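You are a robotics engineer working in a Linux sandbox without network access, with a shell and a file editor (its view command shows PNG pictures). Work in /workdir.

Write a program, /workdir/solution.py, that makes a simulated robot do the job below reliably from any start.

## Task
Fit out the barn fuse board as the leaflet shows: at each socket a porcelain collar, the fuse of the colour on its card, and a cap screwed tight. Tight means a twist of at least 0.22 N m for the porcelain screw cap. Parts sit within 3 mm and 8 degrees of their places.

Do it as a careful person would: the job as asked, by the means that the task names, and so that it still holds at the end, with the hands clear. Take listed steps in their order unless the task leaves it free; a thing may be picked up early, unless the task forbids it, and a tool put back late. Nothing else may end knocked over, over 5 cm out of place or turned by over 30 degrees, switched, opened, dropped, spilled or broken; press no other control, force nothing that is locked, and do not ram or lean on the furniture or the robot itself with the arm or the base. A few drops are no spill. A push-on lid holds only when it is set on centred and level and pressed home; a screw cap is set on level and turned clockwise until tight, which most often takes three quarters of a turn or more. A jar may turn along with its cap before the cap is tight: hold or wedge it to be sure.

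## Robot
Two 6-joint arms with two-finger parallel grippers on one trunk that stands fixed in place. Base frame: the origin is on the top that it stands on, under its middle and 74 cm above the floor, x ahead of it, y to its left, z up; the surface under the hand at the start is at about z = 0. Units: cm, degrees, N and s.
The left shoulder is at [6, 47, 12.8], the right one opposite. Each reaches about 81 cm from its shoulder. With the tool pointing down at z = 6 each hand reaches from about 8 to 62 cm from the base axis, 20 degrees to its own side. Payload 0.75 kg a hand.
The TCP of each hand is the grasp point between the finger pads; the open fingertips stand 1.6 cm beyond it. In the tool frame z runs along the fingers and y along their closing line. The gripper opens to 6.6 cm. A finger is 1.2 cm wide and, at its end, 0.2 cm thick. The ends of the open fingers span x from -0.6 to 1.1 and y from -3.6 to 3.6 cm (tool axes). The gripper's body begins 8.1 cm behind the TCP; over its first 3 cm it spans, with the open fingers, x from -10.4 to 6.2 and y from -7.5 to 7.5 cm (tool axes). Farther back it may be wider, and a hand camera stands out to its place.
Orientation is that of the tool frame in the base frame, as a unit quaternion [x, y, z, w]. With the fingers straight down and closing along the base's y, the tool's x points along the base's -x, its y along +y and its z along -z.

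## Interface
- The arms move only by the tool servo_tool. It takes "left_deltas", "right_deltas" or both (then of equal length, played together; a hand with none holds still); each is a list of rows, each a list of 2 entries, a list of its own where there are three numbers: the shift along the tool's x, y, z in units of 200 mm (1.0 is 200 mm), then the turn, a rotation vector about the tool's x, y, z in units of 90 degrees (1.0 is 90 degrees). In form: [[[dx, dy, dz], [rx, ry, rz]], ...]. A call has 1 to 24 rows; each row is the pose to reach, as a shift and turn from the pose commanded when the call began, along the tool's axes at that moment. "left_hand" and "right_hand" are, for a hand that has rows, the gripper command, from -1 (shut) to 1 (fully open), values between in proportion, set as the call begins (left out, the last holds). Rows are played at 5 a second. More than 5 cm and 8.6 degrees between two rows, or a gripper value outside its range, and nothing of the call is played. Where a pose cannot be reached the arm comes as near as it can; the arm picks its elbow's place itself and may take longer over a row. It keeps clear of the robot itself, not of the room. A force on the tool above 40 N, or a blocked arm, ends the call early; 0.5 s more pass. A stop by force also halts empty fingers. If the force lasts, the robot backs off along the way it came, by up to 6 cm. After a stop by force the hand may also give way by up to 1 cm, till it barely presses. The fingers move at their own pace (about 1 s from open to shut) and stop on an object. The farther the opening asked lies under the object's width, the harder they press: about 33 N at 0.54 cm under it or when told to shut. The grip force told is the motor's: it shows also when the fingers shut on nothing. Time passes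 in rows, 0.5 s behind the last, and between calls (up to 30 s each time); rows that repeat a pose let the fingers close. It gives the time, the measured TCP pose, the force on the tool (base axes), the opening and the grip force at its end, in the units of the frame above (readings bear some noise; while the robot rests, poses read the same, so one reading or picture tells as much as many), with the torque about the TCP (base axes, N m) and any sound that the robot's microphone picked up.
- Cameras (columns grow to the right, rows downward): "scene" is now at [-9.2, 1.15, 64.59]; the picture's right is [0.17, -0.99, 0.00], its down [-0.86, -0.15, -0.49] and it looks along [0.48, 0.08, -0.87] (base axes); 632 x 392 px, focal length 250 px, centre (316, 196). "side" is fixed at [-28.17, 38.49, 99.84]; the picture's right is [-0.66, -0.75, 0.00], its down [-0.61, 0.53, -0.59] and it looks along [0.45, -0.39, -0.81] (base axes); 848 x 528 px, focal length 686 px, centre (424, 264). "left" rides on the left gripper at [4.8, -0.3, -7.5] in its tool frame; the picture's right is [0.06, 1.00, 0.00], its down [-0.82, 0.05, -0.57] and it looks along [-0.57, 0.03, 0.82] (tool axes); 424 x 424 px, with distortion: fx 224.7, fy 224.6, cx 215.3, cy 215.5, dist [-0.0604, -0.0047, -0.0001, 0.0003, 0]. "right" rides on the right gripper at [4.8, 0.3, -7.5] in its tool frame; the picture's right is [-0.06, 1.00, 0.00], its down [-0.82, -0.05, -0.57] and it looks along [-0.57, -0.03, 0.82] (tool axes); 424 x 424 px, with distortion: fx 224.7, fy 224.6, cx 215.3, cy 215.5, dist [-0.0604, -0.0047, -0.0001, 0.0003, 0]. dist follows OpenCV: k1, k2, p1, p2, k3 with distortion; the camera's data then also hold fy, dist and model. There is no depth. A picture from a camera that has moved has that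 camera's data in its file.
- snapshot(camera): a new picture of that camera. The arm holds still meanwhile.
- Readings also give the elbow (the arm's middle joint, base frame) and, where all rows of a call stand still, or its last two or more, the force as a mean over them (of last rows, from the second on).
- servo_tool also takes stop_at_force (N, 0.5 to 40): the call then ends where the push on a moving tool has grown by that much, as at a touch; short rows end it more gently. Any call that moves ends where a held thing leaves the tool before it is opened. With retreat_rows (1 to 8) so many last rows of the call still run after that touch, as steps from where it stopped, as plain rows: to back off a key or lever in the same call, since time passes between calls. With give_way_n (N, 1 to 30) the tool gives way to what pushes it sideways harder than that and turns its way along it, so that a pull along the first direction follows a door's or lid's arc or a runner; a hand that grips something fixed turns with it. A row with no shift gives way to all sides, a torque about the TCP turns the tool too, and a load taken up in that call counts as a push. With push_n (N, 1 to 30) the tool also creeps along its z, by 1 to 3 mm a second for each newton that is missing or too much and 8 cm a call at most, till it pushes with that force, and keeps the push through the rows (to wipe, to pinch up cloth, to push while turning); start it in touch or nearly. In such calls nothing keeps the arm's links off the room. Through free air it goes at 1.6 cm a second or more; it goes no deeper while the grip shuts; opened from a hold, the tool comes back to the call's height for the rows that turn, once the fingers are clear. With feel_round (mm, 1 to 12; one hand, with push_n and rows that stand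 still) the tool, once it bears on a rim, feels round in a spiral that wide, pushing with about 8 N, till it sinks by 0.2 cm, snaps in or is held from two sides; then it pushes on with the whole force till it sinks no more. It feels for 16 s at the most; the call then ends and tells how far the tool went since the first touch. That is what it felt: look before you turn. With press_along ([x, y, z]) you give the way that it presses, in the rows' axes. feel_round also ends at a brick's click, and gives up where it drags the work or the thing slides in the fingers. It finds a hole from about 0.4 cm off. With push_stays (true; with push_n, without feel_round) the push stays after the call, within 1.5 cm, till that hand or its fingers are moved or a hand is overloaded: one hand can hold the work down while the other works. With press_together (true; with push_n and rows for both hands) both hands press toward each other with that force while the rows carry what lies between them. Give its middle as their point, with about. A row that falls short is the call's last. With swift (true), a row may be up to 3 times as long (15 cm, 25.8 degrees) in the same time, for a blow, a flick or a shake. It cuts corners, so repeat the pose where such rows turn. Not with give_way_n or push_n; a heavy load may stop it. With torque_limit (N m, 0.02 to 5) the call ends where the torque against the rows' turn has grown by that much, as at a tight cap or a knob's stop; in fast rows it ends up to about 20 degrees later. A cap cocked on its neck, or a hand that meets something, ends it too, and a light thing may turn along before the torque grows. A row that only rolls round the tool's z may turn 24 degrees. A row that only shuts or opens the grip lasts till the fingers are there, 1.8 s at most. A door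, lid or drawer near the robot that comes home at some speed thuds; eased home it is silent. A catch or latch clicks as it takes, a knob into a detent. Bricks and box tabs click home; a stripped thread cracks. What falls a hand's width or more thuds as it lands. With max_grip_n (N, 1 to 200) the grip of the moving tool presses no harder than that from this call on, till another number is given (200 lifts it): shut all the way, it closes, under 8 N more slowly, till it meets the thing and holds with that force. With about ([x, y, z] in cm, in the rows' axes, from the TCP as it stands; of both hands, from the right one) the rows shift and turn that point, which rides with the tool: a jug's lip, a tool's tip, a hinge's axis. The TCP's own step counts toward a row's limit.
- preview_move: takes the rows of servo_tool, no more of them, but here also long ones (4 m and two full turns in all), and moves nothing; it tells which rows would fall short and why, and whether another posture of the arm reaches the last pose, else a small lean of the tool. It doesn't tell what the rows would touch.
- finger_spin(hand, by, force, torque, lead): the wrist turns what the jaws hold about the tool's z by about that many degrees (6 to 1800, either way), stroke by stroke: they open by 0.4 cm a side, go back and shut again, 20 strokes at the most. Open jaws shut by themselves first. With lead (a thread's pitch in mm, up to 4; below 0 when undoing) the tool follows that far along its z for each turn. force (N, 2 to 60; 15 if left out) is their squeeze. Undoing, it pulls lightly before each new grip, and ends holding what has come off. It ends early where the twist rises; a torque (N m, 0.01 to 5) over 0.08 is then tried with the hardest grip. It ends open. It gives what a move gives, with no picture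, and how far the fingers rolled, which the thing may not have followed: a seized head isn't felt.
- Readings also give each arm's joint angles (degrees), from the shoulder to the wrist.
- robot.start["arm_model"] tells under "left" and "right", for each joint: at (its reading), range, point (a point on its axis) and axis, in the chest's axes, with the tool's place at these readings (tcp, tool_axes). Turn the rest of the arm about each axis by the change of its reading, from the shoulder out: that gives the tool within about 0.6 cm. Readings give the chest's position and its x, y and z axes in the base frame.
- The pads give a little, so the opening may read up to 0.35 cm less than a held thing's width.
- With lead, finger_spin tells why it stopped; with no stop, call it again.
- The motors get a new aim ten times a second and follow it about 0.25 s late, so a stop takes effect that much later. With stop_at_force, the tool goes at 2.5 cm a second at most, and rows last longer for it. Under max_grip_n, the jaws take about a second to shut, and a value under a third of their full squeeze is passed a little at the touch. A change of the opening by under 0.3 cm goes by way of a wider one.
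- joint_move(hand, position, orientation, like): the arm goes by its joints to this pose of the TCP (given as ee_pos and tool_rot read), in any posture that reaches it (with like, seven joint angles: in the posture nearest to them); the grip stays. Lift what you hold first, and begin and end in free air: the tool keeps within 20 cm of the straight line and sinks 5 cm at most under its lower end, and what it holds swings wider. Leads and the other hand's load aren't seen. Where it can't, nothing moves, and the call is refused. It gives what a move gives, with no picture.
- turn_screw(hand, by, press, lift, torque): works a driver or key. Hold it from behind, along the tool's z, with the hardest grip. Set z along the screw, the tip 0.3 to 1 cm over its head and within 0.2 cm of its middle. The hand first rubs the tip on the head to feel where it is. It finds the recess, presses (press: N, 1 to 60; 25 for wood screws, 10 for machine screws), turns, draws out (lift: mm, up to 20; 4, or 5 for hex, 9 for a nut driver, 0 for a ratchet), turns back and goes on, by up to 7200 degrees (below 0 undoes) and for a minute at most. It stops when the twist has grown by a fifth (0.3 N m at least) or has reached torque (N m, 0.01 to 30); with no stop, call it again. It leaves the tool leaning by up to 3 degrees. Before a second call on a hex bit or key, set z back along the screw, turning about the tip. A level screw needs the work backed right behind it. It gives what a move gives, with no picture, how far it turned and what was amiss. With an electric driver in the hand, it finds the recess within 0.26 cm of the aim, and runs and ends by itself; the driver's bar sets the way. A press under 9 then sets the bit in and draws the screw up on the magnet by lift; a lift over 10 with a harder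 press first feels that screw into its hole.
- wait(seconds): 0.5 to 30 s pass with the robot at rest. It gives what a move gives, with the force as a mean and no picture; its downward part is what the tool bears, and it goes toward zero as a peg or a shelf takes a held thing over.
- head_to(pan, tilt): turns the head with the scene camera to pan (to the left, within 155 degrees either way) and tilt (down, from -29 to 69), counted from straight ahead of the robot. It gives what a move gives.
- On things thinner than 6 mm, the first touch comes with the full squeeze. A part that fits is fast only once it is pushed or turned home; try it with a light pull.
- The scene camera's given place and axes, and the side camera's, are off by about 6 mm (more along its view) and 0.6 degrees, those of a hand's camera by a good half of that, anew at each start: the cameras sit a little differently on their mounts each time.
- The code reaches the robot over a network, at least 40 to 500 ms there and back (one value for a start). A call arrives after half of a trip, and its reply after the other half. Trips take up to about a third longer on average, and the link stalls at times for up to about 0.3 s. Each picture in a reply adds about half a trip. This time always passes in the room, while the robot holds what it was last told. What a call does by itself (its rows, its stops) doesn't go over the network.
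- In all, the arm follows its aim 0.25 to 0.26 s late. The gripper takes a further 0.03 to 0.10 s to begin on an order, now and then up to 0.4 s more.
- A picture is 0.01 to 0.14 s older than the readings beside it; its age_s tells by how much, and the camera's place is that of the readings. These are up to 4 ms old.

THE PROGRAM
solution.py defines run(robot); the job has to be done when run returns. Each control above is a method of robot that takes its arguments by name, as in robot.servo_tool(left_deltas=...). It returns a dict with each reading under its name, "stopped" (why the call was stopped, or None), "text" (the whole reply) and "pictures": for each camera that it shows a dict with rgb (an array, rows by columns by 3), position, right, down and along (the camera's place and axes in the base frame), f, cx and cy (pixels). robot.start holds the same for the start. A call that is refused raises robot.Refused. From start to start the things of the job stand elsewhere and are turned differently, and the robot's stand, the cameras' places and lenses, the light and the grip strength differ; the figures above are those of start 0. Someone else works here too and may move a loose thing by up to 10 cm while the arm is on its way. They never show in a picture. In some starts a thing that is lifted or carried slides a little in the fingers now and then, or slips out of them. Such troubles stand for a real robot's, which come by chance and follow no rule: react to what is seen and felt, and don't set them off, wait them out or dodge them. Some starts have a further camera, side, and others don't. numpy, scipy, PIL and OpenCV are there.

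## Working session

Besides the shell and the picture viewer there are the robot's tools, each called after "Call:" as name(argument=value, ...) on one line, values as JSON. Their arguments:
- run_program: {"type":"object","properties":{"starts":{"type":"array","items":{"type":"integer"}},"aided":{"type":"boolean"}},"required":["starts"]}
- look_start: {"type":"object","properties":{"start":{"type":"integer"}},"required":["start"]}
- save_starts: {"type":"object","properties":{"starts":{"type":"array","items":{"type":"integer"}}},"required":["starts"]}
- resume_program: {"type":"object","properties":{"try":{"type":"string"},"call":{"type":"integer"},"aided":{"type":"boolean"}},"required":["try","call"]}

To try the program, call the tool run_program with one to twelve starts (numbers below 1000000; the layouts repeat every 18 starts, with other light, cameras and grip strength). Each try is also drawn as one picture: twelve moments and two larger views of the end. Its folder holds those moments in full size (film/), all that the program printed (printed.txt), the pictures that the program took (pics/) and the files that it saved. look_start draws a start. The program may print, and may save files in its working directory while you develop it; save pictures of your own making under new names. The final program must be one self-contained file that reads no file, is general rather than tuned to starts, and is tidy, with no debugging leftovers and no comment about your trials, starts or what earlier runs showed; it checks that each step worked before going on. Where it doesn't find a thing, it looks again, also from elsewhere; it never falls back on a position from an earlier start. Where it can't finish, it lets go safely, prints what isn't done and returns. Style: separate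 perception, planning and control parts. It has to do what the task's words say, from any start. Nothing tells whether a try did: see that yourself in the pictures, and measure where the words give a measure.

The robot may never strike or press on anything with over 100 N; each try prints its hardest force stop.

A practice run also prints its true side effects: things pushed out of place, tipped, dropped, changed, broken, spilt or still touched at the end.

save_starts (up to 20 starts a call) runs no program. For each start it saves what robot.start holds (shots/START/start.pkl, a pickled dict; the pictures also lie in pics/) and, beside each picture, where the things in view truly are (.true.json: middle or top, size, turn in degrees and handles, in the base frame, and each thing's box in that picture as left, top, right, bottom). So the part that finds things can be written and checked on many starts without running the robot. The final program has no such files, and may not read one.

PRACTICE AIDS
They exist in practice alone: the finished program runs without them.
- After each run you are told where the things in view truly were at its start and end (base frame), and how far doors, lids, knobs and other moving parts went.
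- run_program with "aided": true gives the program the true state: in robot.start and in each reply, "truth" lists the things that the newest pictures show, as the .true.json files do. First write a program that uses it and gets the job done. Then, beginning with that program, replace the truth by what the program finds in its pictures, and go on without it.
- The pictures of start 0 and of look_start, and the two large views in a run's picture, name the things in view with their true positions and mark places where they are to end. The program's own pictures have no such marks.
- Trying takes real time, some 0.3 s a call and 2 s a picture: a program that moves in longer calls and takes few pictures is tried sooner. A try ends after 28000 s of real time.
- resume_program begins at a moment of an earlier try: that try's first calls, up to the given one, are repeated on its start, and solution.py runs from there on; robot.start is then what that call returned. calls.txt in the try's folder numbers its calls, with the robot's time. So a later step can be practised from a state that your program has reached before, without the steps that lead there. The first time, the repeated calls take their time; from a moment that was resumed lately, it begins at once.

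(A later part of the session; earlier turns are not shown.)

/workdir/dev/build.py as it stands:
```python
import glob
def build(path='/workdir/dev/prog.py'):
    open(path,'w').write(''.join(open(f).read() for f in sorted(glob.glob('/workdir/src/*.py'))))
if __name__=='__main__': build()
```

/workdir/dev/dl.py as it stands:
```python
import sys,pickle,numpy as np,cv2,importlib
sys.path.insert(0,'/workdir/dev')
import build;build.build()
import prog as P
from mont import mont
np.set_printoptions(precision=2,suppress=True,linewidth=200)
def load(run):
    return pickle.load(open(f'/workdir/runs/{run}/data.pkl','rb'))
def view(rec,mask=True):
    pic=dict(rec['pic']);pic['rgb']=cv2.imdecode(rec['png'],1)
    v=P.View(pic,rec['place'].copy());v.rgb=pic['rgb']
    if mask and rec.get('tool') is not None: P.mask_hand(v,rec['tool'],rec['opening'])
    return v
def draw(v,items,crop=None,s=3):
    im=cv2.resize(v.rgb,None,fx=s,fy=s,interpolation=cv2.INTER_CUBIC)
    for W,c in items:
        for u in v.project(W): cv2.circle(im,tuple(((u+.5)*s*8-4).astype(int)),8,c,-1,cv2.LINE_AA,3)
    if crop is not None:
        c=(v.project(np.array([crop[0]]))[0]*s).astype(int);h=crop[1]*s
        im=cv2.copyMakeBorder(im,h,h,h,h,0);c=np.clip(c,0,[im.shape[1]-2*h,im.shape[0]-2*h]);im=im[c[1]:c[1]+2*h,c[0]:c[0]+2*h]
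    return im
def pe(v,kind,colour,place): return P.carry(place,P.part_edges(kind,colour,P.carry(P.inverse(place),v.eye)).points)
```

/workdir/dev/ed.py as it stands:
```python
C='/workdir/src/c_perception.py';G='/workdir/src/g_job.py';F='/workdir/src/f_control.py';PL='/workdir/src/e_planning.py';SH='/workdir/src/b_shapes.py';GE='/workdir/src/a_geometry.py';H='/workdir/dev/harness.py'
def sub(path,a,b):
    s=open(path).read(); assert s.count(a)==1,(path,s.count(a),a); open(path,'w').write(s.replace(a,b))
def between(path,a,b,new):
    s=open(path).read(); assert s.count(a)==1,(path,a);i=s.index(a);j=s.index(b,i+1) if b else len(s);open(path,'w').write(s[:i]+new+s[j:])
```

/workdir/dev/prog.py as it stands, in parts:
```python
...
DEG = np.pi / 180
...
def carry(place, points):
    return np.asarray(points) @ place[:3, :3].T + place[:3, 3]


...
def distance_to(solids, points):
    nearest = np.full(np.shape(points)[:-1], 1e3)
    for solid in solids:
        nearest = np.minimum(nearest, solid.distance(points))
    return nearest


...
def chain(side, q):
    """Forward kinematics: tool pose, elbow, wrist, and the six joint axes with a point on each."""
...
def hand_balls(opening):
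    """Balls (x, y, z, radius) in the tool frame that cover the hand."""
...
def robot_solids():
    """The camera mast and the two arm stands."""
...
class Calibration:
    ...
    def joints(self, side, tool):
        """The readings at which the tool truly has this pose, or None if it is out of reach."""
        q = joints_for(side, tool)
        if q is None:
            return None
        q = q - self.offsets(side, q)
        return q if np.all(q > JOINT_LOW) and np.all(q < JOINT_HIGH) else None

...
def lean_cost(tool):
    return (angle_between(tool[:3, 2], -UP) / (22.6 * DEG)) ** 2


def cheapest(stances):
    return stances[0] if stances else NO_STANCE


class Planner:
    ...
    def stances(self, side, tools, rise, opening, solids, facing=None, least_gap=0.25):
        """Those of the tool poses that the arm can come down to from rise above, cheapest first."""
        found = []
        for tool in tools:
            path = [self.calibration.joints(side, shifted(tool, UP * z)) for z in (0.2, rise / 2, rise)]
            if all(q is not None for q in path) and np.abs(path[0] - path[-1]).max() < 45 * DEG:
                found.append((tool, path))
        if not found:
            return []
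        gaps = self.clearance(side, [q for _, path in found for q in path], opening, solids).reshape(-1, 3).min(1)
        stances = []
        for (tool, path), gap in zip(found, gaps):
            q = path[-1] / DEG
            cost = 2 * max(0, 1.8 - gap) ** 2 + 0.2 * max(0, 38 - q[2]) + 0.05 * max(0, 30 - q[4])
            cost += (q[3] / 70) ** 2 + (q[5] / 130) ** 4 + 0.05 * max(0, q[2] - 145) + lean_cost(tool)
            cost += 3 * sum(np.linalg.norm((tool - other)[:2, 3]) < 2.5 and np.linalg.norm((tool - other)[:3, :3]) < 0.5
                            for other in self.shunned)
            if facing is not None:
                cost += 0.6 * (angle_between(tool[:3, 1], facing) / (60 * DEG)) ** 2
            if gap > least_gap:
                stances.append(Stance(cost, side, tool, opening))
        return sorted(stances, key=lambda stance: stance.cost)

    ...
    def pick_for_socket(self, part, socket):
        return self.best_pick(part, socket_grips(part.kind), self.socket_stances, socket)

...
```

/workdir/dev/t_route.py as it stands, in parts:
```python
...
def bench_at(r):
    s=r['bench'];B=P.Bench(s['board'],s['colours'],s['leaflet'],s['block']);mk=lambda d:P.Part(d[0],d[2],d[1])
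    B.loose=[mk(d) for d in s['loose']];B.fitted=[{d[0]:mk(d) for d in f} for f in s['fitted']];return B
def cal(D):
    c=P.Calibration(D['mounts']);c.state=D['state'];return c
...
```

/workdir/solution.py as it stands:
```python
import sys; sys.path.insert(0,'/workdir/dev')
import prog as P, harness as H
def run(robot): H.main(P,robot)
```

```bash
cd /workdir/dev; cat > t_self.py <<'E'
from t_route import *
import glob
def gaps(side,q,op):
    L=P.chain(side,q);b=P.hand_balls(op);W=P.carry(L.tool,b[:,:3]);sh=P.SHOULDER[side]
    d=P.distance_to(P.robot_solids(),W)-b[:,3];i=d.argmin()
    seg=sh+np.linspace(0,1,20)[:,None]*(L.elbow-sh);du=np.linalg.norm(W[:,None]-seg,axis=2)-b[:,3:];j,k=np.unravel_index(du.argmin(),du.shape)
    return round(d[i],1),b[i],(W[i]-sh*(1,1,0)).round(1),'upper',round(du.min(),1),b[j],k
out=[]
for run in sorted(glob.glob('/workdir/runs/02[01]_*')+glob.glob('/workdir/runs/019_*')):
    run=run.split('/')[-1]
    for r in load(run)['data']:
        if r['side']!='scene' and r['caller'] in('pick','put_down') and r['tool'][2,3]<7.6 and not r['held']:
            g=gaps(r['side'],r['q'],r['opening']);out.append((g[0],run,r['n'],r['tool'][:3,3].round(1),np.degrees(r['q']).round(),g[1:]))
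for o in sorted(out,key=lambda o:o[0])[:14]: print(*o)
print()
for o in sorted(out,key=lambda o:o[5][3])[:12]: print(*o)
D=load('021_start57')
for r in D['data']:
    if r['n'] in(136,139,151,163,166,167) and r['side']!='scene': print(r['n'],r['tool'][:3,3],np.degrees(r['q']).round(),gaps(r['side'],r['q'],r['opening']))
E
python t_self.py
```

```text
0.6 021_start56 289 [ 8.6 -3.6  3.5] [-89.  36.  73.   5.  71. -52.] (array([ 4.8,  0. , -8.3,  1.8]), array([ -1.4, -47.6,  11.4]), 'upper', np.float64(26.2), array([  0. ,   0. , -18. ,   4.5]), np.int64(19))
1.0 020_start46 110 [ 7.7 33.2  4.5] [-84. -32. 156.   2.  55.  -0.] (array([ 4.8,  0. , -8.3,  1.8]), array([ 1.4, -9.2, 12.9]), 'upper', np.float64(7.5), array([ 4.8,  0. , -8.3,  1.8]), np.int64(0))
1.0 020_start46 113 [ 7.8 33.3  2.1] [-84. -27. 159.   2.  48.   0.] (array([ 4.8,  0. , -8.3,  1.8]), array([ 1.4, -9.2, 10.5]), 'upper', np.float64(7.8), array([ 4.8,  0. , -8.3,  1.8]), np.int64(0))
1.2 021_start57 191 [10.4  4.9  5.4] [-85.  19.  98.   0.  63.  19.] (array([ 0.  , -3.78, -4.4 ,  2.3 ]), array([  0.4, -41.3,  10.1]), 'upper', np.float64(26.5), array([  0. ,   0. , -18. ,   4.5]), np.int64(19))
1.3 019_start21 240 [ 9.2 -5.9  5.3] [ 86.  18. 101.  -2.  62.  75.] (array([ 4.7,  6. , -9.6,  1.5]), array([-2.8, 45.8, 14.6]), 'upper', np.float64(26.4), array([  0. ,   0. , -18. ,   4.5]), np.int64(18))
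1.3 020_start46 229 [ 7.  -7.2  3.8] [-90.  43.  59.   2.  77. -30.] (array([ 4.8,  0. , -8.3,  1.8]), array([ -2. , -50.2,  12.1]), 'upper', np.float64(26.0), array([  0. ,   0. , -18. ,   4.5]), np.int64(19))
1.3 021_start56 286 [ 8.  -3.6  6.9] [-89.  34.  70.   5.  76. -53.] (array([ 4.7, -3. , -9.6,  1.5]), array([ -4. , -50.2,  15.9]), 'upper', np.float64(26.0), array([  0. ,   0. , -18. ,   4.5]), np.int64(19))
1.4 021_start59 144 [6.7 5.9 5.3] [89. 39. 64.  2. 78. 46.] (array([ 4.8,  0. , -8.3,  1.8]), array([-2.7, 49.4, 14.3]), 'upper', np.float64(25.9), array([ 4.7, -6. , -9.6,  1.5]), np.int64(19))
1.5 019_start21 171 [20.8 40.3  5.5] [-23. -39. 158.  -2.  48.   7.] (array([ 4.8,  0. , -8.3,  1.8]), array([ 9.1, -3.7, 12.6]), 'upper', np.float64(8.0), array([ 4.8,  0. , -8.3,  1.8]), np.int64(0))
1.5 019_start23 237 [6.6 6.1 5.2] [88. 39. 63.  2. 78. 46.] (array([ 4.8,  0. , -8.3,  1.8]), array([-2.6, 49.6, 14.2]), 'upper', np.float64(25.8), array([ 4.7, -6. , -9.6,  1.5]), np.int64(19))
1.5 021_start51 177 [4.5 8.3 5.5] [92. 46. 51. -1. 83. 30.] (array([ 4.8,  0. , -8.3,  1.8]), array([-3.7, 51.2, 14.1]), 'upper', np.float64(25.2), array([ 4.7, -6. , -9.6,  1.5]), np.int64(19))
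1.5 021_start69 211 [ 5.5 -8.1  5.1] [-92.  46.  52.   3.  82. -32.] (array([ 4.8,  0. , -8.3,  1.8]), array([ -3.6, -51.3,  13.4]), 'upper', np.float64(25.6), array([ 4.7,  6. , -9.6,  1.5]), np.int64(19))
1.6 019_start21 827 [11.9  4.3  3.6] [84. 38. 70. -2. 73. 10.] (array([ 0.  ,  4.61, -6.5 ,  2.5 ]), array([ 1.4, 52.4,  9.9]), 'upper', np.float64(26.1), array([  0. ,   0. , -18. ,   4.5]), np.int64(19))
1.6 019_start26 493 [ 3.6 -9.2  3.7] [-91.  49.  49.  -4.  83. -46.] (array([ 4.8,  0. , -8.3,  1.8]), array([ -5.2, -52.7,  12.8]), 'upper', np.float64(24.8), array([ 4.7,  6. , -9.6,  1.5]), np.int64(19))

1.0 020_start46 110 [ 7.7 33.2  4.5] [-84. -32. 156.   2.  55.  -0.] (array([ 4.8,  0. , -8.3,  1.8]), array([ 1.4, -9.2, 12.9]), 'upper', np.float64(7.5), array([ 4.8,  0. , -8.3,  1.8]), np.int64(0))
1.0 020_start46 113 [ 7.8 33.3  2.1] [-84. -27. 159.   2.  48.   0.] (array([ 4.8,  0. , -8.3,  1.8]), array([ 1.4, -9.2, 10.5]), 'upper', np.float64(7.8), array([ 4.8,  0. , -8.3,  1.8]), np.int64(0))
1.5 019_start21 171 [20.8 40.3  5.5] [-23. -39. 158.  -2.  48.   7.] (array([ 4.8,  0. , -8.3,  1.8]), array([ 9.1, -3.7, 12.6]), 'upper', np.float64(8.0), array([ 4.8,  0. , -8.3,  1.8]), np.int64(0))
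1.6 021_start57 166 [20.7 40.1  5.5] [-27. -38. 158.   2.  48.  -9.] (array([ 4.8,  0. , -8.3,  1.8]), array([ 8.7, -4.8, 12.7]), 'upper', np.float64(8.1), array([ 4.8,  0. , -8.3,  1.8]), np.int64(0))
1.7 021_start57 139 [20.4 40.2  5.5] [-10. -29. 153. -14.  57. 101.] (array([ 0. , -6. , -9.6,  1.5]), array([ 9.1, -3.5, 15. ]), 'upper', np.float64(8.5), array([ 0. , -6. , -9.6,  1.5]), np.int64(0))
1.8 019_start23 459 [26.5 41.2  6.5] [ 10. -30. 156. -41.  46. -92.] (array([ -7.6,   1.5, -15. ,   3. ]), array([10.4,  4.4, 15.6]), 'upper', np.float64(8.6), array([ -7.6,   1.5, -15. ,   3. ]), np.int64(0))
2.3 020_start45 484 [  7.7 -31.9   3.9] [ 84. -28. 155.  -1.  51.  -1.] (array([ 4.8,  0. , -8.3,  1.8]), array([ 1.3, 10.5, 12.1]), 'upper', np.float64(8.8), array([ 4.8,  0. , -8.3,  1.8]), np.int64(0))
2.6 020_start49 225 [19.9 39.4  5.4] [-29. -28. 152.   1.  58.  -1.] (array([ 4.8,  0. , -8.3,  1.8]), array([ 9.6, -5.1, 14. ]), 'upper', np.float64(9.1), array([ 4.8,  0. , -8.3,  1.8]), np.int64(0))
2.8 020_start47 115 [21.  41.5  4.5] [-21. -27. 153.   2.  54.  -2.] (array([ 4.8,  0. , -8.3,  1.8]), array([10.5, -3.7, 12.9]), 'upper', np.float64(9.3), array([ 4.8,  0. , -8.3,  1.8]), np.int64(0))
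2.9 020_start45 481 [  7.3 -31.3   7. ] [ 85. -31. 150.  -0.  60.  -0.] (array([ 4.8,  0. , -8.3,  1.8]), array([ 1. , 11.1, 15.1]), 'upper', np.float64(9.6), array([ 4.8,  0. , -8.3,  1.8]), np.int64(0))
3.0 020_start46 88 [21.9 44.6  4.5] [-10. -26. 152.   2.  53. -20.] (array([ 4.7,  6. , -9.6,  1.5]), array([10.6,  2.7, 14.3]), 'upper', np.float64(9.6), array([ 4.7,  6. , -9.6,  1.5]), np.int64(0))
3.1 020_start46 91 [21.9 45.1  2.1] [ -8. -22. 155.   2.  46. -17.] (array([ 4.7,  3. , -9.6,  1.5]), array([11.1,  0.4, 11.8]), 'upper', np.float64(9.6), array([ 4.7,  3. , -9.6,  1.5]), np.int64(0))
136 [20.08 39.9   8.56] [-12. -34. 149. -13.  65.  97.] (np.float64(2.0), array([ 4.7, -6. , -9.6,  1.5]), array([ 9.8,  0.7, 17.1]), 'upper', np.float64(9.2), array([ 4.7, -6. , -9.6,  1.5]), np.int64(0))
139 [20.4  40.24  5.51] [-10. -29. 153. -14.  57. 101.] (np.float64(1.7), array([ 0. , -6. , -9.6,  1.5]), array([ 9.1, -3.5, 15. ]), 'upper', np.float64(8.5), array([ 0. , -6. , -9.6,  1.5]), np.int64(0))
151 [20.74 40.24  8.54] [-40. -34. 149.  13.  64. -95.] (np.float64(2.0), array([ 4.7,  6. , -9.6,  1.5]), array([ 5.9, -8. , 17. ]), 'upper', np.float64(9.2), array([ 4.7,  6. , -9.6,  1.5]), np.int64(0))
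163 [20.66 40.24  8.57] [-27. -43. 154.   2.  57.  -9.] (np.float64(1.5), array([ 4.8,  0. , -8.3,  1.8]), array([ 8.6, -4.7, 15.8]), 'upper', np.float64(8.5), array([ 4.8,  0. , -8.3,  1.8]), np.int64(0))
166 [20.72 40.11  5.48] [-27. -38. 158.   2.  48.  -9.] (np.float64(1.6), array([ 4.8,  0. , -8.3,  1.8]), array([ 8.7, -4.8, 12.7]), 'upper', np.float64(8.1), array([ 4.8,  0. , -8.3,  1.8]), np.int64(0))
```

```bash
cd /workdir/dev; python - <<'E'
from ed import *
between(PL,'''            q = path[-1] / DEG
''','''            cost += 3 * sum(''','''            cost = 2 * max(0, 1.8 - gap) ** 2 + posture_cost(path[-1]) + lean_cost(tool)
''')
sub(PL,'''def cheapest(stances):''','''def posture_cost(q):
    """High for a stretched or twisted arm, and for a folded one, most of all with the hand's wide side inward."""
    _, _, elbow, twist, wrist, roll = q / DEG
    stretched = 0.2 * max(0, 38 - elbow) + 0.05 * max(0, 30 - wrist)
    folded = max(0, elbow - 144) * (0.05 + 0.35 * abs(np.sin(roll * DEG)))
    return stretched + folded + (twist / 70) ** 2 + (roll / 130) ** 4


def cheapest(stances):''')
E
python build.py; python - <<'E'
from t_route import *
D=load('021_start57');r=[r for r in D['data'] if r['n']==136][0];B=bench_at(r);pl=P.Planner(B,cal(D))
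p=[p for p in B.loose if p.colour=='yellow'][0];s=pl.pick_for_socket(p,3);print(s.cost,s.side,np.degrees(pl.calibration.joints(s.side,s.tool)))
E
cp prog.py ../solution.py; cp prog.py ../keep/v2.py; rm -rf ../keep/src_v2; cp -r ../src ../keep/src_v2; cd ..; python -c "import solution"; grep -nE "open\(|import |sys\.|truth|pickle" solution.py; awk 'length>120' solution.py | wc -l
```

```text
2.756188600570121 left [-25.68 -38.81 159.22  -1.07  47.18   3.38]
7:import contextlib
8:import itertools
9:from collections import Counter, namedtuple
11:import cv2
12:import numpy as np
13:from scipy.spatial.transform import Rotation
0
```

Call:
run_program(starts=[70,71,72,73,74,75,76,77,78,79,80,81])

```text
start 70: the program ran to its end; ended at 1241 s after 540 calls; force stops 0; side effects: none; picture: runs/022_start70/film.png
truly, at the start (base frame, cm): porcelain collar middle [39.8, 22.1, 0.6], turned -6.0 degrees; green fuse cartridge middle [50.2, 1.7, 2.5], turned 81.0 degrees; porcelain collar middle [41.0, 30.5, 0.6], turned 90.0 degrees; blue fuse cartridge middle [29.1, 29.4, 2.5], turned -81.0 degrees; porcelain collar middle [48.9, 21.1, 0.6], turned 27.0 degrees; red fuse cartridge middle [22.9, -4.2, 2.5], turned 79.0 degrees; porcelain collar middle [51.2, 31.5, 0.6], turned -50.0 degrees; yellow fuse cartridge middle [16.3, 4.7, 2.5], turned 115.0 degrees; porcelain screw cap middle [24.5, -23.5, 1.7], turned -130.0 degrees; porcelain screw cap middle [19.3, -31.0, 1.7], turned 30.0 degrees; porcelain screw cap middle [35.5, -23.3, 1.7], turned 145.0 degrees; porcelain screw cap middle [37.9, -35.8, 1.7], turned 180.0 degrees; fuse block middle [26.5, 13.0, 1.1], turned -90.0 degrees; fuse board leaflet middle [70.2, 7.6, 13.3], turned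 -87.0 degrees
truly, at the end (base frame, cm): porcelain collar middle [40.0, -3.7, 4.8], turned -21.0 degrees; green fuse cartridge middle [40.0, 11.1, 4.7], turned 110.0 degrees; porcelain collar middle [40.0, 3.7, 4.8], turned 105.0 degrees; blue fuse cartridge middle [40.0, 3.7, 4.7], turned -35.0 degrees; porcelain collar middle [40.0, -11.1, 4.8], turned 27.0 degrees; red fuse cartridge middle [40.0, -3.7, 4.7], turned 3.0 degrees; porcelain collar middle [40.1, 11.1, 4.8], turned -68.0 degrees; yellow fuse cartridge middle [40.1, -11.1, 4.7], turned 39.0 degrees; porcelain screw cap middle [40.0, 3.7, 5.9], turned -175.0 degrees; porcelain screw cap middle [40.0, -11.1, 5.9], turned -38.0 degrees; porcelain screw cap middle [40.0, 11.1, 5.9], turned 168.0 degrees; porcelain screw cap middle [40.0, -3.7, 5.9], turned 158.0 degrees; fuse block middle [26.5, 13.0, 1.1], turned -90.0 degrees
All four sockets are fitted out and their caps are tight.

start 71: the program ran to its end; ended at 1290 s after 602 calls; force stops 0; side effects: none; picture: runs/022_start71/film.png
truly, at the start (base frame, cm): porcelain collar middle [34.7, 21.0, 0.6], turned -55.0 degrees; green fuse cartridge middle [25.0, -5.5, 2.5], turned -32.0 degrees; porcelain collar middle [39.9, 30.2, 0.6], turned 74.0 degrees; blue fuse cartridge middle [30.6, -2.0, 2.5], turned 86.0 degrees; porcelain collar middle [53.0, 19.2, 0.6], turned 123.0 degrees; red fuse cartridge middle [51.6, -6.2, 2.5], turned -107.0 degrees; porcelain collar middle [57.5, 40.6, 0.6], turned 88.0 degrees; yellow fuse cartridge middle [30.0, -11.2, 2.5], turned 163.0 degrees; porcelain screw cap middle [24.9, -20.0, 1.7], turned 105.0 degrees; porcelain screw cap middle [20.9, -39.1, 1.7], turned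 -56.0 degrees; porcelain screw cap middle [41.4, -23.7, 1.7], turned -157.0 degrees; porcelain screw cap middle [50.7, -25.4, 1.7], turned 62.0 degrees; fuse block middle [26.5, 13.0, 1.1], turned -90.0 degrees; fuse board leaflet middle [71.6, 9.1, 13.3], turned -91.0 degrees
truly, at the end (base frame, cm): porcelain collar middle [40.0, 11.0, 4.8], turned -40.0 degrees; green fuse cartridge middle [40.0, 11.1, 4.7], turned 48.0 degrees; porcelain collar middle [40.0, 3.7, 4.8], turned 36.0 degrees; blue fuse cartridge middle [40.0, 3.7, 4.7], turned 144.0 degrees; porcelain collar middle [40.0, -11.2, 4.8], turned 117.0 degrees; red fuse cartridge middle [39.9, -3.7, 4.7], turned -136.0 degrees; porcelain collar middle [40.1, -3.7, 4.8], turned 56.0 degrees; yellow fuse cartridge middle [40.1, -11.1, 4.7], turned 102.0 degrees; porcelain screw cap middle [40.0, -3.7, 5.9], turned 45.0 degrees; porcelain screw cap middle [40.0, -11.1, 5.9], turned -105.0 degrees; porcelain screw cap middle [40.0, 3.7, 5.9], turned 173.0 degrees; porcelain screw cap middle [40.0, 11.1, 5.9], turned 96.0 degrees; fuse block middle [26.5, 13.0, 1.1], turned -90.0 degrees
All four sockets are fitted out and their caps are tight.

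start 72: the program ran to its end; ended at 1185 s after 538 calls; force stops 0; side effects: none; picture: runs/022_start72/film.png
truly, at the start (base frame, cm): porcelain collar middle [22.1, 27.5, 0.6], turned 155.0 degrees; green fuse cartridge middle [29.3, 35.2, 2.5], turned -118.0 degrees; porcelain collar middle [29.4, 48.4, 0.6], turned -122.0 degrees; blue fuse cartridge middle [6.2, 15.4, 2.5], turned 2.0 degrees; porcelain collar middle [34.4, 25.3, 0.6], turned -100.0 degrees; red fuse cartridge middle [29.2, -13.0, 2.5], turned 155.0 degrees; porcelain collar middle [47.6, 31.0, 0.6], turned 138.0 degrees; yellow fuse cartridge middle [12.7, -1.3, 2.5], turned -42.0 degrees; porcelain screw cap middle [16.3, -18.1, 1.7], turned -143.0 degrees; porcelain screw cap middle [8.7, -26.5, 1.7], turned -92.0 degrees; porcelain screw cap middle [24.0, -20.0, 1.7], turned 73.0 degrees; porcelain screw cap middle [16.6, -34.0, 1.7], turned 83.0 degrees; fuse block middle [11.5, 18.0, 1.1], turned -90.0 degrees
truly, at the end (base frame, cm): porcelain collar middle [25.0, -6.2, 4.8], turned 139.0 degrees; green fuse cartridge middle [25.0, 16.1, 4.7], turned -89.0 degrees; porcelain collar middle [25.0, 16.1, 4.8], turned -173.0 degrees; blue fuse cartridge middle [25.0, 8.6, 4.7], turned 31.0 degrees; porcelain collar middle [25.0, 1.3, 4.8], turned -124.0 degrees; red fuse cartridge middle [25.0, 1.4, 4.7], turned 109.0 degrees; porcelain collar middle [25.0, 8.6, 4.8], turned 83.0 degrees; yellow fuse cartridge middle [25.0, -6.0, 4.7], turned -103.0 degrees; porcelain screw cap middle [25.0, 16.1, 5.9], turned -95.0 degrees; porcelain screw cap middle [25.0, 1.3, 5.9], turned -170.0 degrees; porcelain screw cap middle [25.0, 8.7, 5.9], turned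 27.0 degrees; porcelain screw cap middle [25.0, -6.1, 5.9], turned 33.0 degrees; fuse block middle [11.5, 18.0, 1.1], turned -90.0 degrees
All four sockets are fitted out and their caps are tight.

start 73: the program ran to its end; ended at 1234 s after 597 calls; force stops 0; side effects: none; picture: runs/022_start73/film.png
truly, at the start (base frame, cm): porcelain collar middle [34.8, 22.5, 0.6], turned 89.0 degrees; green fuse cartridge middle [46.2, -17.7, 2.5], turned 149.0 degrees; porcelain collar middle [45.5, 28.0, 0.6], turned 123.0 degrees; blue fuse cartridge middle [14.9, 13.8, 2.5], turned -47.0 degrees; porcelain collar middle [51.2, 9.8, 0.6], turned 145.0 degrees; red fuse cartridge middle [52.8, -7.1, 2.5], turned -143.0 degrees; porcelain collar middle [59.7, 38.1, 0.6], turned 62.0 degrees; yellow fuse cartridge middle [21.4, -4.4, 2.5], turned 124.0 degrees; porcelain screw cap middle [17.3, -17.2, 1.7], turned 44.0 degrees; porcelain screw cap middle [24.0, -23.7, 1.7], turned -45.0 degrees; porcelain screw cap middle [35.7, -24.8, 1.7], turned 26.0 degrees; porcelain screw cap middle [30.7, -39.1, 1.7], turned 23.0 degrees; fuse block middle [26.5, 13.0, 1.1], turned -90.0 degrees; fuse board leaflet middle [68.3, 6.0, 13.3], turned -88.0 degrees
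truly, at the end (base frame, cm): porcelain collar middle [40.1, -3.7, 4.8], turned 63.0 degrees; green fuse cartridge middle [40.0, 11.1, 4.7], turned 166.0 degrees; porcelain collar middle [40.0, 3.7, 4.8], turned 82.0 degrees; blue fuse cartridge middle [40.0, 3.7, 4.7], turned 24.0 degrees; porcelain collar middle [40.0, 11.0, 4.8], turned 147.0 degrees; red fuse cartridge middle [39.9, -3.7, 4.7], turned -178.0 degrees; porcelain collar middle [40.0, -11.1, 4.8], turned 16.0 degrees; yellow fuse cartridge middle [40.0, -11.2, 4.7], turned 47.0 degrees; porcelain screw cap middle [40.0, 11.1, 5.9], turned 78.0 degrees; porcelain screw cap middle [40.0, 3.7, 5.9], turned -87.0 degrees; porcelain screw cap middle [40.0, -3.7, 5.9], turned -31.0 degrees; porcelain screw cap middle [40.0, -11.1, 5.9], turned -7.0 degrees; fuse block middle [26.5, 13.0, 1.1], turned -90.0 degrees
Setback: the collar is not where it was.
All four sockets are fitted out and their caps are tight.

start 74: the program ran to its end; ended at 1195 s after 533 calls; force stops 0; side effects: none; picture: runs/022_start74/film.png
truly, at the start (base frame, cm): porcelain collar middle [37.2, 28.3, 0.6], turned -66.0 degrees; green fuse cartridge middle [27.0, 31.5, 2.5], turned 170.0 degrees; porcelain collar middle [33.9, 43.2, 0.6], turned 72.0 degrees; blue fuse cartridge middle [10.5, 22.2, 2.5], turned -27.0 degrees; porcelain collar middle [47.2, 31.8, 0.6], turned -77.0 degrees; red fuse cartridge middle [16.4, -4.1, 2.5], turned 148.0 degrees; porcelain collar middle [42.2, 42.7, 0.6], turned 58.0 degrees; yellow fuse cartridge middle [23.7, 0.2, 2.5], turned -174.0 degrees; porcelain screw cap middle [8.4, -3.2, 1.7], turned 107.0 degrees; porcelain screw cap middle [27.6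, -34.8, 1.7], turned -55.0 degrees; porcelain screw cap middle [26.2, -15.6, 1.7], turned 60.0 degrees; porcelain screw cap middle [35.9, -28.2, 1.7], turned -177.0 degrees; fuse block middle [21.5, 18.0, 1.1], turned -90.0 degrees
truly, at the end (base frame, cm): porcelain collar middle [35.0, -6.2, 4.8], turned -61.0 degrees; green fuse cartridge middle [35.1, 16.1, 4.7], turned -146.0 degrees; porcelain collar middle [35.0, 16.1, 4.8], turned 58.0 degrees; blue fuse cartridge middle [35.0, 8.7, 4.7], turned 47.0 degrees; porcelain collar middle [35.0, 1.2, 4.8], turned -101.0 degrees; red fuse cartridge middle [35.0, 1.3, 4.7], turned -138.0 degrees; porcelain collar middle [35.0, 8.6, 4.8], turned 40.0 degrees; yellow fuse cartridge middle [35.0, -6.0, 4.7], turned 110.0 degrees; porcelain screw cap middle [35.0, 16.1, 5.9], turned 131.0 degrees; porcelain screw cap middle [35.0, 1.3, 5.9], turned -92.0 degrees; porcelain screw cap middle [35.0, 8.7, 5.9], turned 20.0 degrees; porcelain screw cap middle [35.0, -6.1, 5.9], turned 144.0 degrees; fuse block middle [21.5, 18.0, 1.1], turned -90.0 degrees
All four sockets are fitted out and their caps are tight.

start 75: the program ran to its end; ended at 1166 s after 558 calls; force stops 0; side effects: none; picture: runs/022_start75/film.png
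truly, at the start (base frame, cm): porcelain collar middle [31.5, 34.6, 0.6], turned 92.0 degrees; green fuse cartridge middle [23.0, 0.8, 2.5], turned 6.0 degrees; porcelain collar middle [25.5, 49.8, 0.6], turned 102.0 degrees; blue fuse cartridge middle [48.3, 13.4, 2.5], turned -148.0 degrees; porcelain collar middle [48.3, 21.8, 0.6], turned -19.0 degrees; red fuse cartridge middle [10.7, 5.2, 2.5], turned 119.0 degrees; porcelain collar middle [43.8, 31.5, 0.6], turned -35.0 degrees; yellow fuse cartridge middle [20.9, 40.2, 2.5], turned 163.0 degrees; porcelain screw cap middle [15.6, -9.3, 1.7], turned -117.0 degrees; porcelain screw cap middle [33.6, -24.0, 1.7], turned -59.0 degrees; porcelain screw cap middle [47.9, -17.9, 1.7], turned 89.0 degrees; porcelain screw cap middle [28.5, -32.7, 1.7], turned -43.0 degrees; fuse board leaflet middle [65.0, 3.1, 13.3], turned -97.0 degrees; fuse block middle [21.5, 18.0, 1.1], turned -90.0 degrees
truly, at the end (base frame, cm): porcelain collar middle [35.0, 8.7, 4.8], turned 48.0 degrees; green fuse cartridge middle [35.0, 16.0, 4.7], turned 78.0 degrees; porcelain collar middle [35.0, 16.0, 4.8], turned 68.0 degrees; blue fuse cartridge middle [35.0, 8.7, 4.7], turned -103.0 degrees; porcelain collar middle [35.0, 1.3, 4.8], turned -32.0 degrees; red fuse cartridge middle [35.0, 1.2, 4.7], turned -137.0 degrees; porcelain collar middle [35.0, -6.2, 4.8], turned -51.0 degrees; yellow fuse cartridge middle [35.0, -6.1, 4.7], turned 134.0 degrees; porcelain screw cap middle [35.0, 16.1, 5.9], turned -43.0 degrees; porcelain screw cap middle [35.0, 8.7, 5.9], turned -61.0 degrees; porcelain screw cap middle [35.0, 1.3, 5.9], turned 42.0 degrees; porcelain screw cap middle [35.0, -6.1, 5.9], turned -85.0 degrees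; fuse block middle [21.5, 18.0, 1.1], turned -90.0 degrees
All four sockets are fitted out and their caps are tight.

start 76: the program ran to its end; ended at 1331 s after 527 calls; force stops 0; side effects: none; picture: runs/022_start76/film.png
truly, at the start (base frame, cm): porcelain collar middle [18.8, 31.7, 0.6], turned 132.0 degrees; green fuse cartridge middle [2.2, -20.9, 2.5], turned -3.0 degrees; porcelain collar middle [25.4, 43.2, 0.6], turned 129.0 degrees; blue fuse cartridge middle [31.9, -0.4, 2.5], turned -76.0 degrees; porcelain collar middle [30.5, 23.5, 0.6], turned 98.0 degrees; red fuse cartridge middle [-1.7, 19.6, 2.5], turned 136.0 degrees; porcelain collar middle [28.3, 32.7, 0.6], turned -70.0 degrees; yellow fuse cartridge middle [41.0, 30.1, 2.5], turned 119.0 degrees; porcelain screw cap middle [12.4, -13.7, 1.7], turned -115.0 degrees; porcelain screw cap middle [7.7, -27.3, 1.7], turned 3.0 degrees; porcelain screw cap middle [20.1, -19.4, 1.7], turned 68.0 degrees; porcelain screw cap middle [31.0, -27.0, 1.7], turned 15.0 degrees; fuse board leaflet middle [48.4, 1.0, 13.3], turned -97.0 degrees; fuse block middle [11.5, 13.0, 1.1], turned -90.0 degrees
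truly, at the end (base frame, cm): porcelain collar middle [25.0, 11.0, 4.8], turned 156.0 degrees; green fuse cartridge middle [25.0, 11.2, 4.7], turned -94.0 degrees; porcelain collar middle [25.0, 3.6, 4.8], turned 93.0 degrees; blue fuse cartridge middle [24.9, 3.7, 4.7], turned -66.0 degrees; porcelain collar middle [25.0, -3.8, 4.8], turned 84.0 degrees; red fuse cartridge middle [25.0, -3.7, 4.7], turned -135.0 degrees; porcelain collar middle [25.0, -11.2, 4.8], turned -87.0 degrees; yellow fuse cartridge middle [25.0, -11.1, 4.7], turned 119.0 degrees; porcelain screw cap middle [25.0, 11.1, 5.9], turned -77.0 degrees; porcelain screw cap middle [25.0, -11.1, 5.9], turned -89.0 degrees; porcelain screw cap middle [25.0, -3.7, 5.9], turned -13.0 degrees; porcelain screw cap middle [25.0, 3.7, 5.9], turned -23.0 degrees; fuse block middle [11.5, 13.0, 1.1], turned -90.0 degrees
All four sockets are fitted out and their caps are tight.

start 77: the program ran to its end; ended at 1385 s after 541 calls; force stops 0; side effects: none; picture: runs/022_start77/film.png
truly, at the start (base frame, cm): porcelain collar middle [24.9, 22.4, 0.6], turned -173.0 degrees; green fuse cartridge middle [33.8, 18.3, 2.5], turned 60.0 degrees; porcelain collar middle [28.5, 30.2, 0.6], turned 92.0 degrees; blue fuse cartridge middle [29.8, 36.0, 2.5], turned 67.0 degrees; porcelain collar middle [46.6, 25.7, 0.6], turned -153.0 degrees; red fuse cartridge middle [20.0, 30.1, 2.5], turned -161.0 degrees; porcelain collar middle [37.3, 34.3, 0.6], turned 27.0 degrees; yellow fuse cartridge middle [6.5, 5.9, 2.5], turned 31.0 degrees; porcelain screw cap middle [9.4, -17.3, 1.7], turned -46.0 degrees; porcelain screw cap middle [26.9, -32.0, 1.7], turned -169.0 degrees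; porcelain screw cap middle [29.6, -25.5, 1.7], turned 93.0 degrees; porcelain screw cap middle [24.9, -41.7, 1.7], turned -59.0 degrees; fuse board leaflet middle [51.1, -2.8, 13.3], turned -98.0 degrees; fuse block middle [16.5, 13.0, 1.1], turned -90.0 degrees
truly, at the end (base frame, cm): porcelain collar middle [30.0, -3.8, 4.8], turned 176.0 degrees; green fuse cartridge middle [30.0, 11.1, 4.7], turned 119.0 degrees; porcelain collar middle [30.0, 11.1, 4.8], turned 10.0 degrees; blue fuse cartridge middle [30.1, 3.7, 4.7], turned 97.0 degrees; porcelain collar middle [30.0, -11.1, 4.8], turned -164.0 degrees; red fuse cartridge middle [30.0, -3.7, 4.7], turned -115.0 degrees; porcelain collar middle [30.0, 3.7, 4.8], turned -10.0 degrees; yellow fuse cartridge middle [30.0, -11.0, 4.7], turned -15.0 degrees; porcelain screw cap middle [30.0, 11.1, 5.9], turned 9.0 degrees; porcelain screw cap middle [30.0, 3.7, 5.9], turned 170.0 degrees; porcelain screw cap middle [30.0, -3.7, 5.9], turned 34.0 degrees; porcelain screw cap middle [30.0, -11.1, 5.9], turned -85.0 degrees; fuse block middle [16.5, 13.0, 1.1], turned -90.0 degrees
All four sockets are fitted out and their caps are tight.

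start 78: the program ran to its end; ended at 1114 s after 545 calls; force stops 0; side effects: none; picture: runs/022_start78/film.png
truly, at the start (base frame, cm): porcelain collar middle [39.6, 17.2, 0.6], turned 123.0 degrees; green fuse cartridge middle [54.7, 7.7, 2.5], turned -101.0 degrees; porcelain collar middle [36.4, 24.7, 0.6], turned 84.0 degrees; blue fuse cartridge middle [28.0, 28.0, 2.5], turned 35.0 degrees; porcelain collar middle [52.9, 18.3, 0.6], turned -135.0 degrees; red fuse cartridge middle [24.2, -6.6, 2.5], turned -25.0 degrees; porcelain collar middle [40.4, 32.4, 0.6], turned -155.0 degrees; yellow fuse cartridge middle [50.5, -10.9, 2.5], turned 53.0 degrees; porcelain screw cap middle [21.7, -34.4, 1.7], turned 91.0 degrees; porcelain screw cap middle [37.7, -33.9, 1.7], turned 177.0 degrees; porcelain screw cap middle [29.5, -23.8, 1.7], turned 65.0 degrees; porcelain screw cap middle [28.2, -32.1, 1.7], turned -159.0 degrees; fuse block middle [26.5, 8.0, 1.1], turned -90.0 degrees; fuse board leaflet middle [69.5, -11.9, 13.3], turned -96.0 degrees
truly, at the end (base frame, cm): porcelain collar middle [40.0, -8.8, 4.8], turned 101.0 degrees; green fuse cartridge middle [40.0, 6.0, 4.7], turned -73.0 degrees; porcelain collar middle [40.1, -16.1, 4.8], turned 78.0 degrees; blue fuse cartridge middle [40.0, -1.3, 4.7], turned 63.0 degrees; porcelain collar middle [40.0, 6.0, 4.8], turned -162.0 degrees; red fuse cartridge middle [40.1, -8.7, 4.7], turned -86.0 degrees; porcelain collar middle [40.0, -1.3, 4.8], turned -170.0 degrees; yellow fuse cartridge middle [40.0, -16.1, 4.7], turned 22.0 degrees; porcelain screw cap middle [40.0, -16.1, 5.9], turned 35.0 degrees; porcelain screw cap middle [40.0, -8.7, 5.9], turned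 132.0 degrees; porcelain screw cap middle [40.0, 6.1, 5.9], turned 45.0 degrees; porcelain screw cap middle [40.0, -1.3, 5.9], turned 153.0 degrees; fuse block middle [26.5, 8.0, 1.1], turned -90.0 degrees
All four sockets are fitted out and their caps are tight.

start 79: the program ran to its end; ended at 1108 s after 546 calls; force stops 0; side effects: none; picture: runs/022_start79/film.png
truly, at the start (base frame, cm): porcelain collar middle [30.8, 34.1, 0.6], turned -50.0 degrees; green fuse cartridge middle [43.4, -13.6, 2.5], turned 37.0 degrees; porcelain collar middle [39.1, 38.1, 0.6], turned -57.0 degrees; blue fuse cartridge middle [14.9, 18.2, 2.5], turned -48.0 degrees; porcelain collar middle [39.6, 28.5, 0.6], turned 124.0 degrees; red fuse cartridge middle [27.5, -22.5, 2.5], turned 101.0 degrees; porcelain collar middle [56.1, 37.4, 0.6], turned -109.0 degrees; yellow fuse cartridge middle [20.0, 11.8, 2.5], turned -114.0 degrees; porcelain screw cap middle [17.7, -6.4, 1.7], turned 172.0 degrees; porcelain screw cap middle [17.4, -17.5, 1.7], turned 116.0 degrees; porcelain screw cap middle [46.3, -19.8, 1.7], turned 128.0 degrees; porcelain screw cap middle [24.2, -34.3, 1.7], turned 105.0 degrees; fuse block middle [26.5, 18.0, 1.1], turned -90.0 degrees
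truly, at the end (base frame, cm): porcelain collar middle [40.0, 1.2, 4.8], turned -40.0 degrees; green fuse cartridge middle [40.0, 16.0, 4.7], turned 81.0 degrees; porcelain collar middle [40.0, 16.1, 4.8], turned -76.0 degrees; blue fuse cartridge middle [40.0, 8.7, 4.7], turned 26.0 degrees; porcelain collar middle [40.0, 8.6, 4.8], turned 129.0 degrees; red fuse cartridge middle [40.0, 1.4, 4.7], turned 70.0 degrees; porcelain collar middle [40.0, -6.1, 4.8], turned -137.0 degrees; yellow fuse cartridge middle [40.0, -6.1, 4.7], turned 170.0 degrees; porcelain screw cap middle [40.0, 16.1, 5.9], turned -124.0 degrees; porcelain screw cap middle [40.0, 8.7, 5.9], turned 170.0 degrees; porcelain screw cap middle [40.0, 1.3, 5.9], turned 93.0 degrees; porcelain screw cap middle [40.0, -6.1, 5.9], turned 53.0 degrees; fuse block middle [26.5, 18.0, 1.1], turned -90.0 degrees
Setback: the cap is not where it was.
All four sockets are fitted out and their caps are tight.

start 80: the program ran to its end; ended at 1144 s after 556 calls; force stops 0; side effects: none; picture: runs/022_start80/film.png
truly, at the start (base frame, cm): porcelain collar middle [27.7, 26.7, 0.6], turned -108.0 degrees; green fuse cartridge middle [13.0, 28.5, 2.5], turned 12.0 degrees; porcelain collar middle [35.1, 38.7, 0.6], turned -94.0 degrees; blue fuse cartridge middle [21.3, 11.4, 2.5], turned 21.0 degrees; porcelain collar middle [43.3, 22.5, 0.6], turned -9.0 degrees; red fuse cartridge middle [1.2, 17.3, 2.5], turned 33.0 degrees; porcelain collar middle [45.5, 32.1, 0.6], turned 156.0 degrees; yellow fuse cartridge middle [17.0, -11.5, 2.5], turned -59.0 degrees; porcelain screw cap middle [3.6, -9.7, 1.7], turned 119.0 degrees; porcelain screw cap middle [11.3, -27.1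, 1.7], turned -135.0 degrees; porcelain screw cap middle [38.6, -22.6, 1.7], turned -137.0 degrees; porcelain screw cap middle [21.3, -24.7, 1.7], turned 97.0 degrees; fuse block middle [16.5, 13.0, 1.1], turned -90.0 degrees; fuse board leaflet middle [58.4, -12.4, 13.3], turned -101.0 degrees
truly, at the end (base frame, cm): porcelain collar middle [29.9, -3.7, 4.8], turned -110.0 degrees; green fuse cartridge middle [30.1, 11.1, 4.7], turned 71.0 degrees; porcelain collar middle [30.0, 11.0, 4.8], turned -135.0 degrees; blue fuse cartridge middle [30.0, 3.7, 4.7], turned 17.0 degrees; porcelain collar middle [30.0, -11.1, 4.8], turned -12.0 degrees; red fuse cartridge middle [30.0, -3.8, 4.7], turned 122.0 degrees; porcelain collar middle [30.0, 3.6, 4.8], turned 102.0 degrees; yellow fuse cartridge middle [29.9, -11.1, 4.7], turned -135.0 degrees; porcelain screw cap middle [30.0, 11.1, 5.9], turned 147.0 degrees; porcelain screw cap middle [30.0, -3.7, 5.9], turned 126.0 degrees; porcelain screw cap middle [30.0, 3.7, 5.9], turned -171.0 degrees; porcelain screw cap middle [30.0, -11.1, 5.9], turned 14.0 degrees; fuse block middle [16.5, 13.0, 1.1], turned -90.0 degrees
All four sockets are fitted out and their caps are tight.

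start 81: the program ran to its end; ended at 1119 s after 525 calls; force stops 0; side effects: none; picture: runs/022_start81/film.png
truly, at the start (base frame, cm): porcelain collar middle [19.4, 31.6, 0.6], turned 33.0 degrees; green fuse cartridge middle [4.4, 19.5, 2.5], turned -104.0 degrees; porcelain collar middle [21.5, 41.0, 0.6], turned -46.0 degrees; blue fuse cartridge middle [22.3, 21.2, 2.5], turned -106.0 degrees; porcelain collar middle [39.2, 24.5, 0.6], turned -27.0 degrees; red fuse cartridge middle [10.9, -8.6, 2.5], turned 59.0 degrees; porcelain collar middle [30.8, 31.1, 0.6], turned -104.0 degrees; yellow fuse cartridge middle [13.9, -14.7, 2.5], turned 105.0 degrees; porcelain screw cap middle [16.1, -20.0, 1.7], turned 2.0 degrees; porcelain screw cap middle [8.2, -31.6, 1.7], turned 131.0 degrees; porcelain screw cap middle [24.4, -23.7, 1.7], turned 91.0 degrees; porcelain screw cap middle [26.2, -35.3, 1.7], turned -98.0 degrees; fuse board leaflet middle [48.8, -10.4, 13.3], turned -74.0 degrees; fuse block middle [11.5, 13.0, 1.1], turned -90.0 degrees
truly, at the end (base frame, cm): porcelain collar middle [25.0, 3.6, 4.8], turned 41.0 degrees; green fuse cartridge middle [25.0, 11.1, 4.7], turned -16.0 degrees; porcelain collar middle [25.0, 11.1, 4.8], turned -60.0 degrees; blue fuse cartridge middle [25.0, 3.7, 4.7], turned -62.0 degrees; porcelain collar middle [25.0, -11.1, 4.8], turned -50.0 degrees; red fuse cartridge middle [25.0, -3.7, 4.7], turned -18.0 degrees; porcelain collar middle [25.0, -3.8, 4.8], turned -129.0 degrees; yellow fuse cartridge middle [24.9, -11.1, 4.7], turned 43.0 degrees; porcelain screw cap middle [25.0, 3.7, 5.9], turned -63.0 degrees; porcelain screw cap middle [25.0, -11.1, 5.9], turned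 52.0 degrees; porcelain screw cap middle [25.0, 11.1, 5.9], turned 52.0 degrees; porcelain screw cap middle [25.0, -3.7, 5.9], turned -141.0 degrees; fuse block middle [11.5, 13.0, 1.1], turned -90.0 degrees; fuse board leaflet middle [48.8, -10.4, 13.3], turned -74.0 degrees
All four sockets are fitted out and their caps are tight.
```

```bash
cd /workdir; ls runs/022_start70 runs/022_start70/film; head -5 runs/022_start70/calls.txt | cut -c1-300; tail -25 runs/022_start70/calls.txt | cut -c1-250; ls runs/022_start70/pics | tail -4
```

```text
runs/022_start70:
calls.txt
film
film.png
pics
printed.txt
solution.py

runs/022_start70/film:
00_0s.png
01_35s.png
02_85s.png
03_130s.png
04_213s.png
05_287s.png
06_444s.png
07_615s.png
08_761s.png
09_891s.png
10_1102s.png
11_1241s.png
1 0.9 s joint_move
2 4.8 s servo_tool
3 5.8 s joint_move
4 11.5 s servo_tool
5 12.8 s head_to
516 1175.7 s servo_tool
517 1181.3 s servo_tool
518 1186.9 s servo_tool
519 1192.5 s servo_tool
520 1194.4 s servo_tool
521 1198.6 s servo_tool
522 1198.9 s snapshot
523 1200.5 s servo_tool
524 1201.8 s servo_tool
525 1204.2 s servo_tool
526 1209.8 s servo_tool
527 1215.4 s servo_tool
528 1220.0 s servo_tool
529 1221.5 s servo_tool
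530 1222.9 s servo_tool
531 1224.3 s servo_tool
532 1225.7 s servo_tool
533 1227.2 s servo_tool
534 1228.6 s servo_tool
535 1230.0 s servo_tool
536 1231.8 s servo_tool
537 1233.7 s servo_tool
538 1234.0 s snapshot
539 1235.4 s joint_move
540 1241.0 s servo_tool
578_right.json
578_right.png
595_right.json
595_right.png
```

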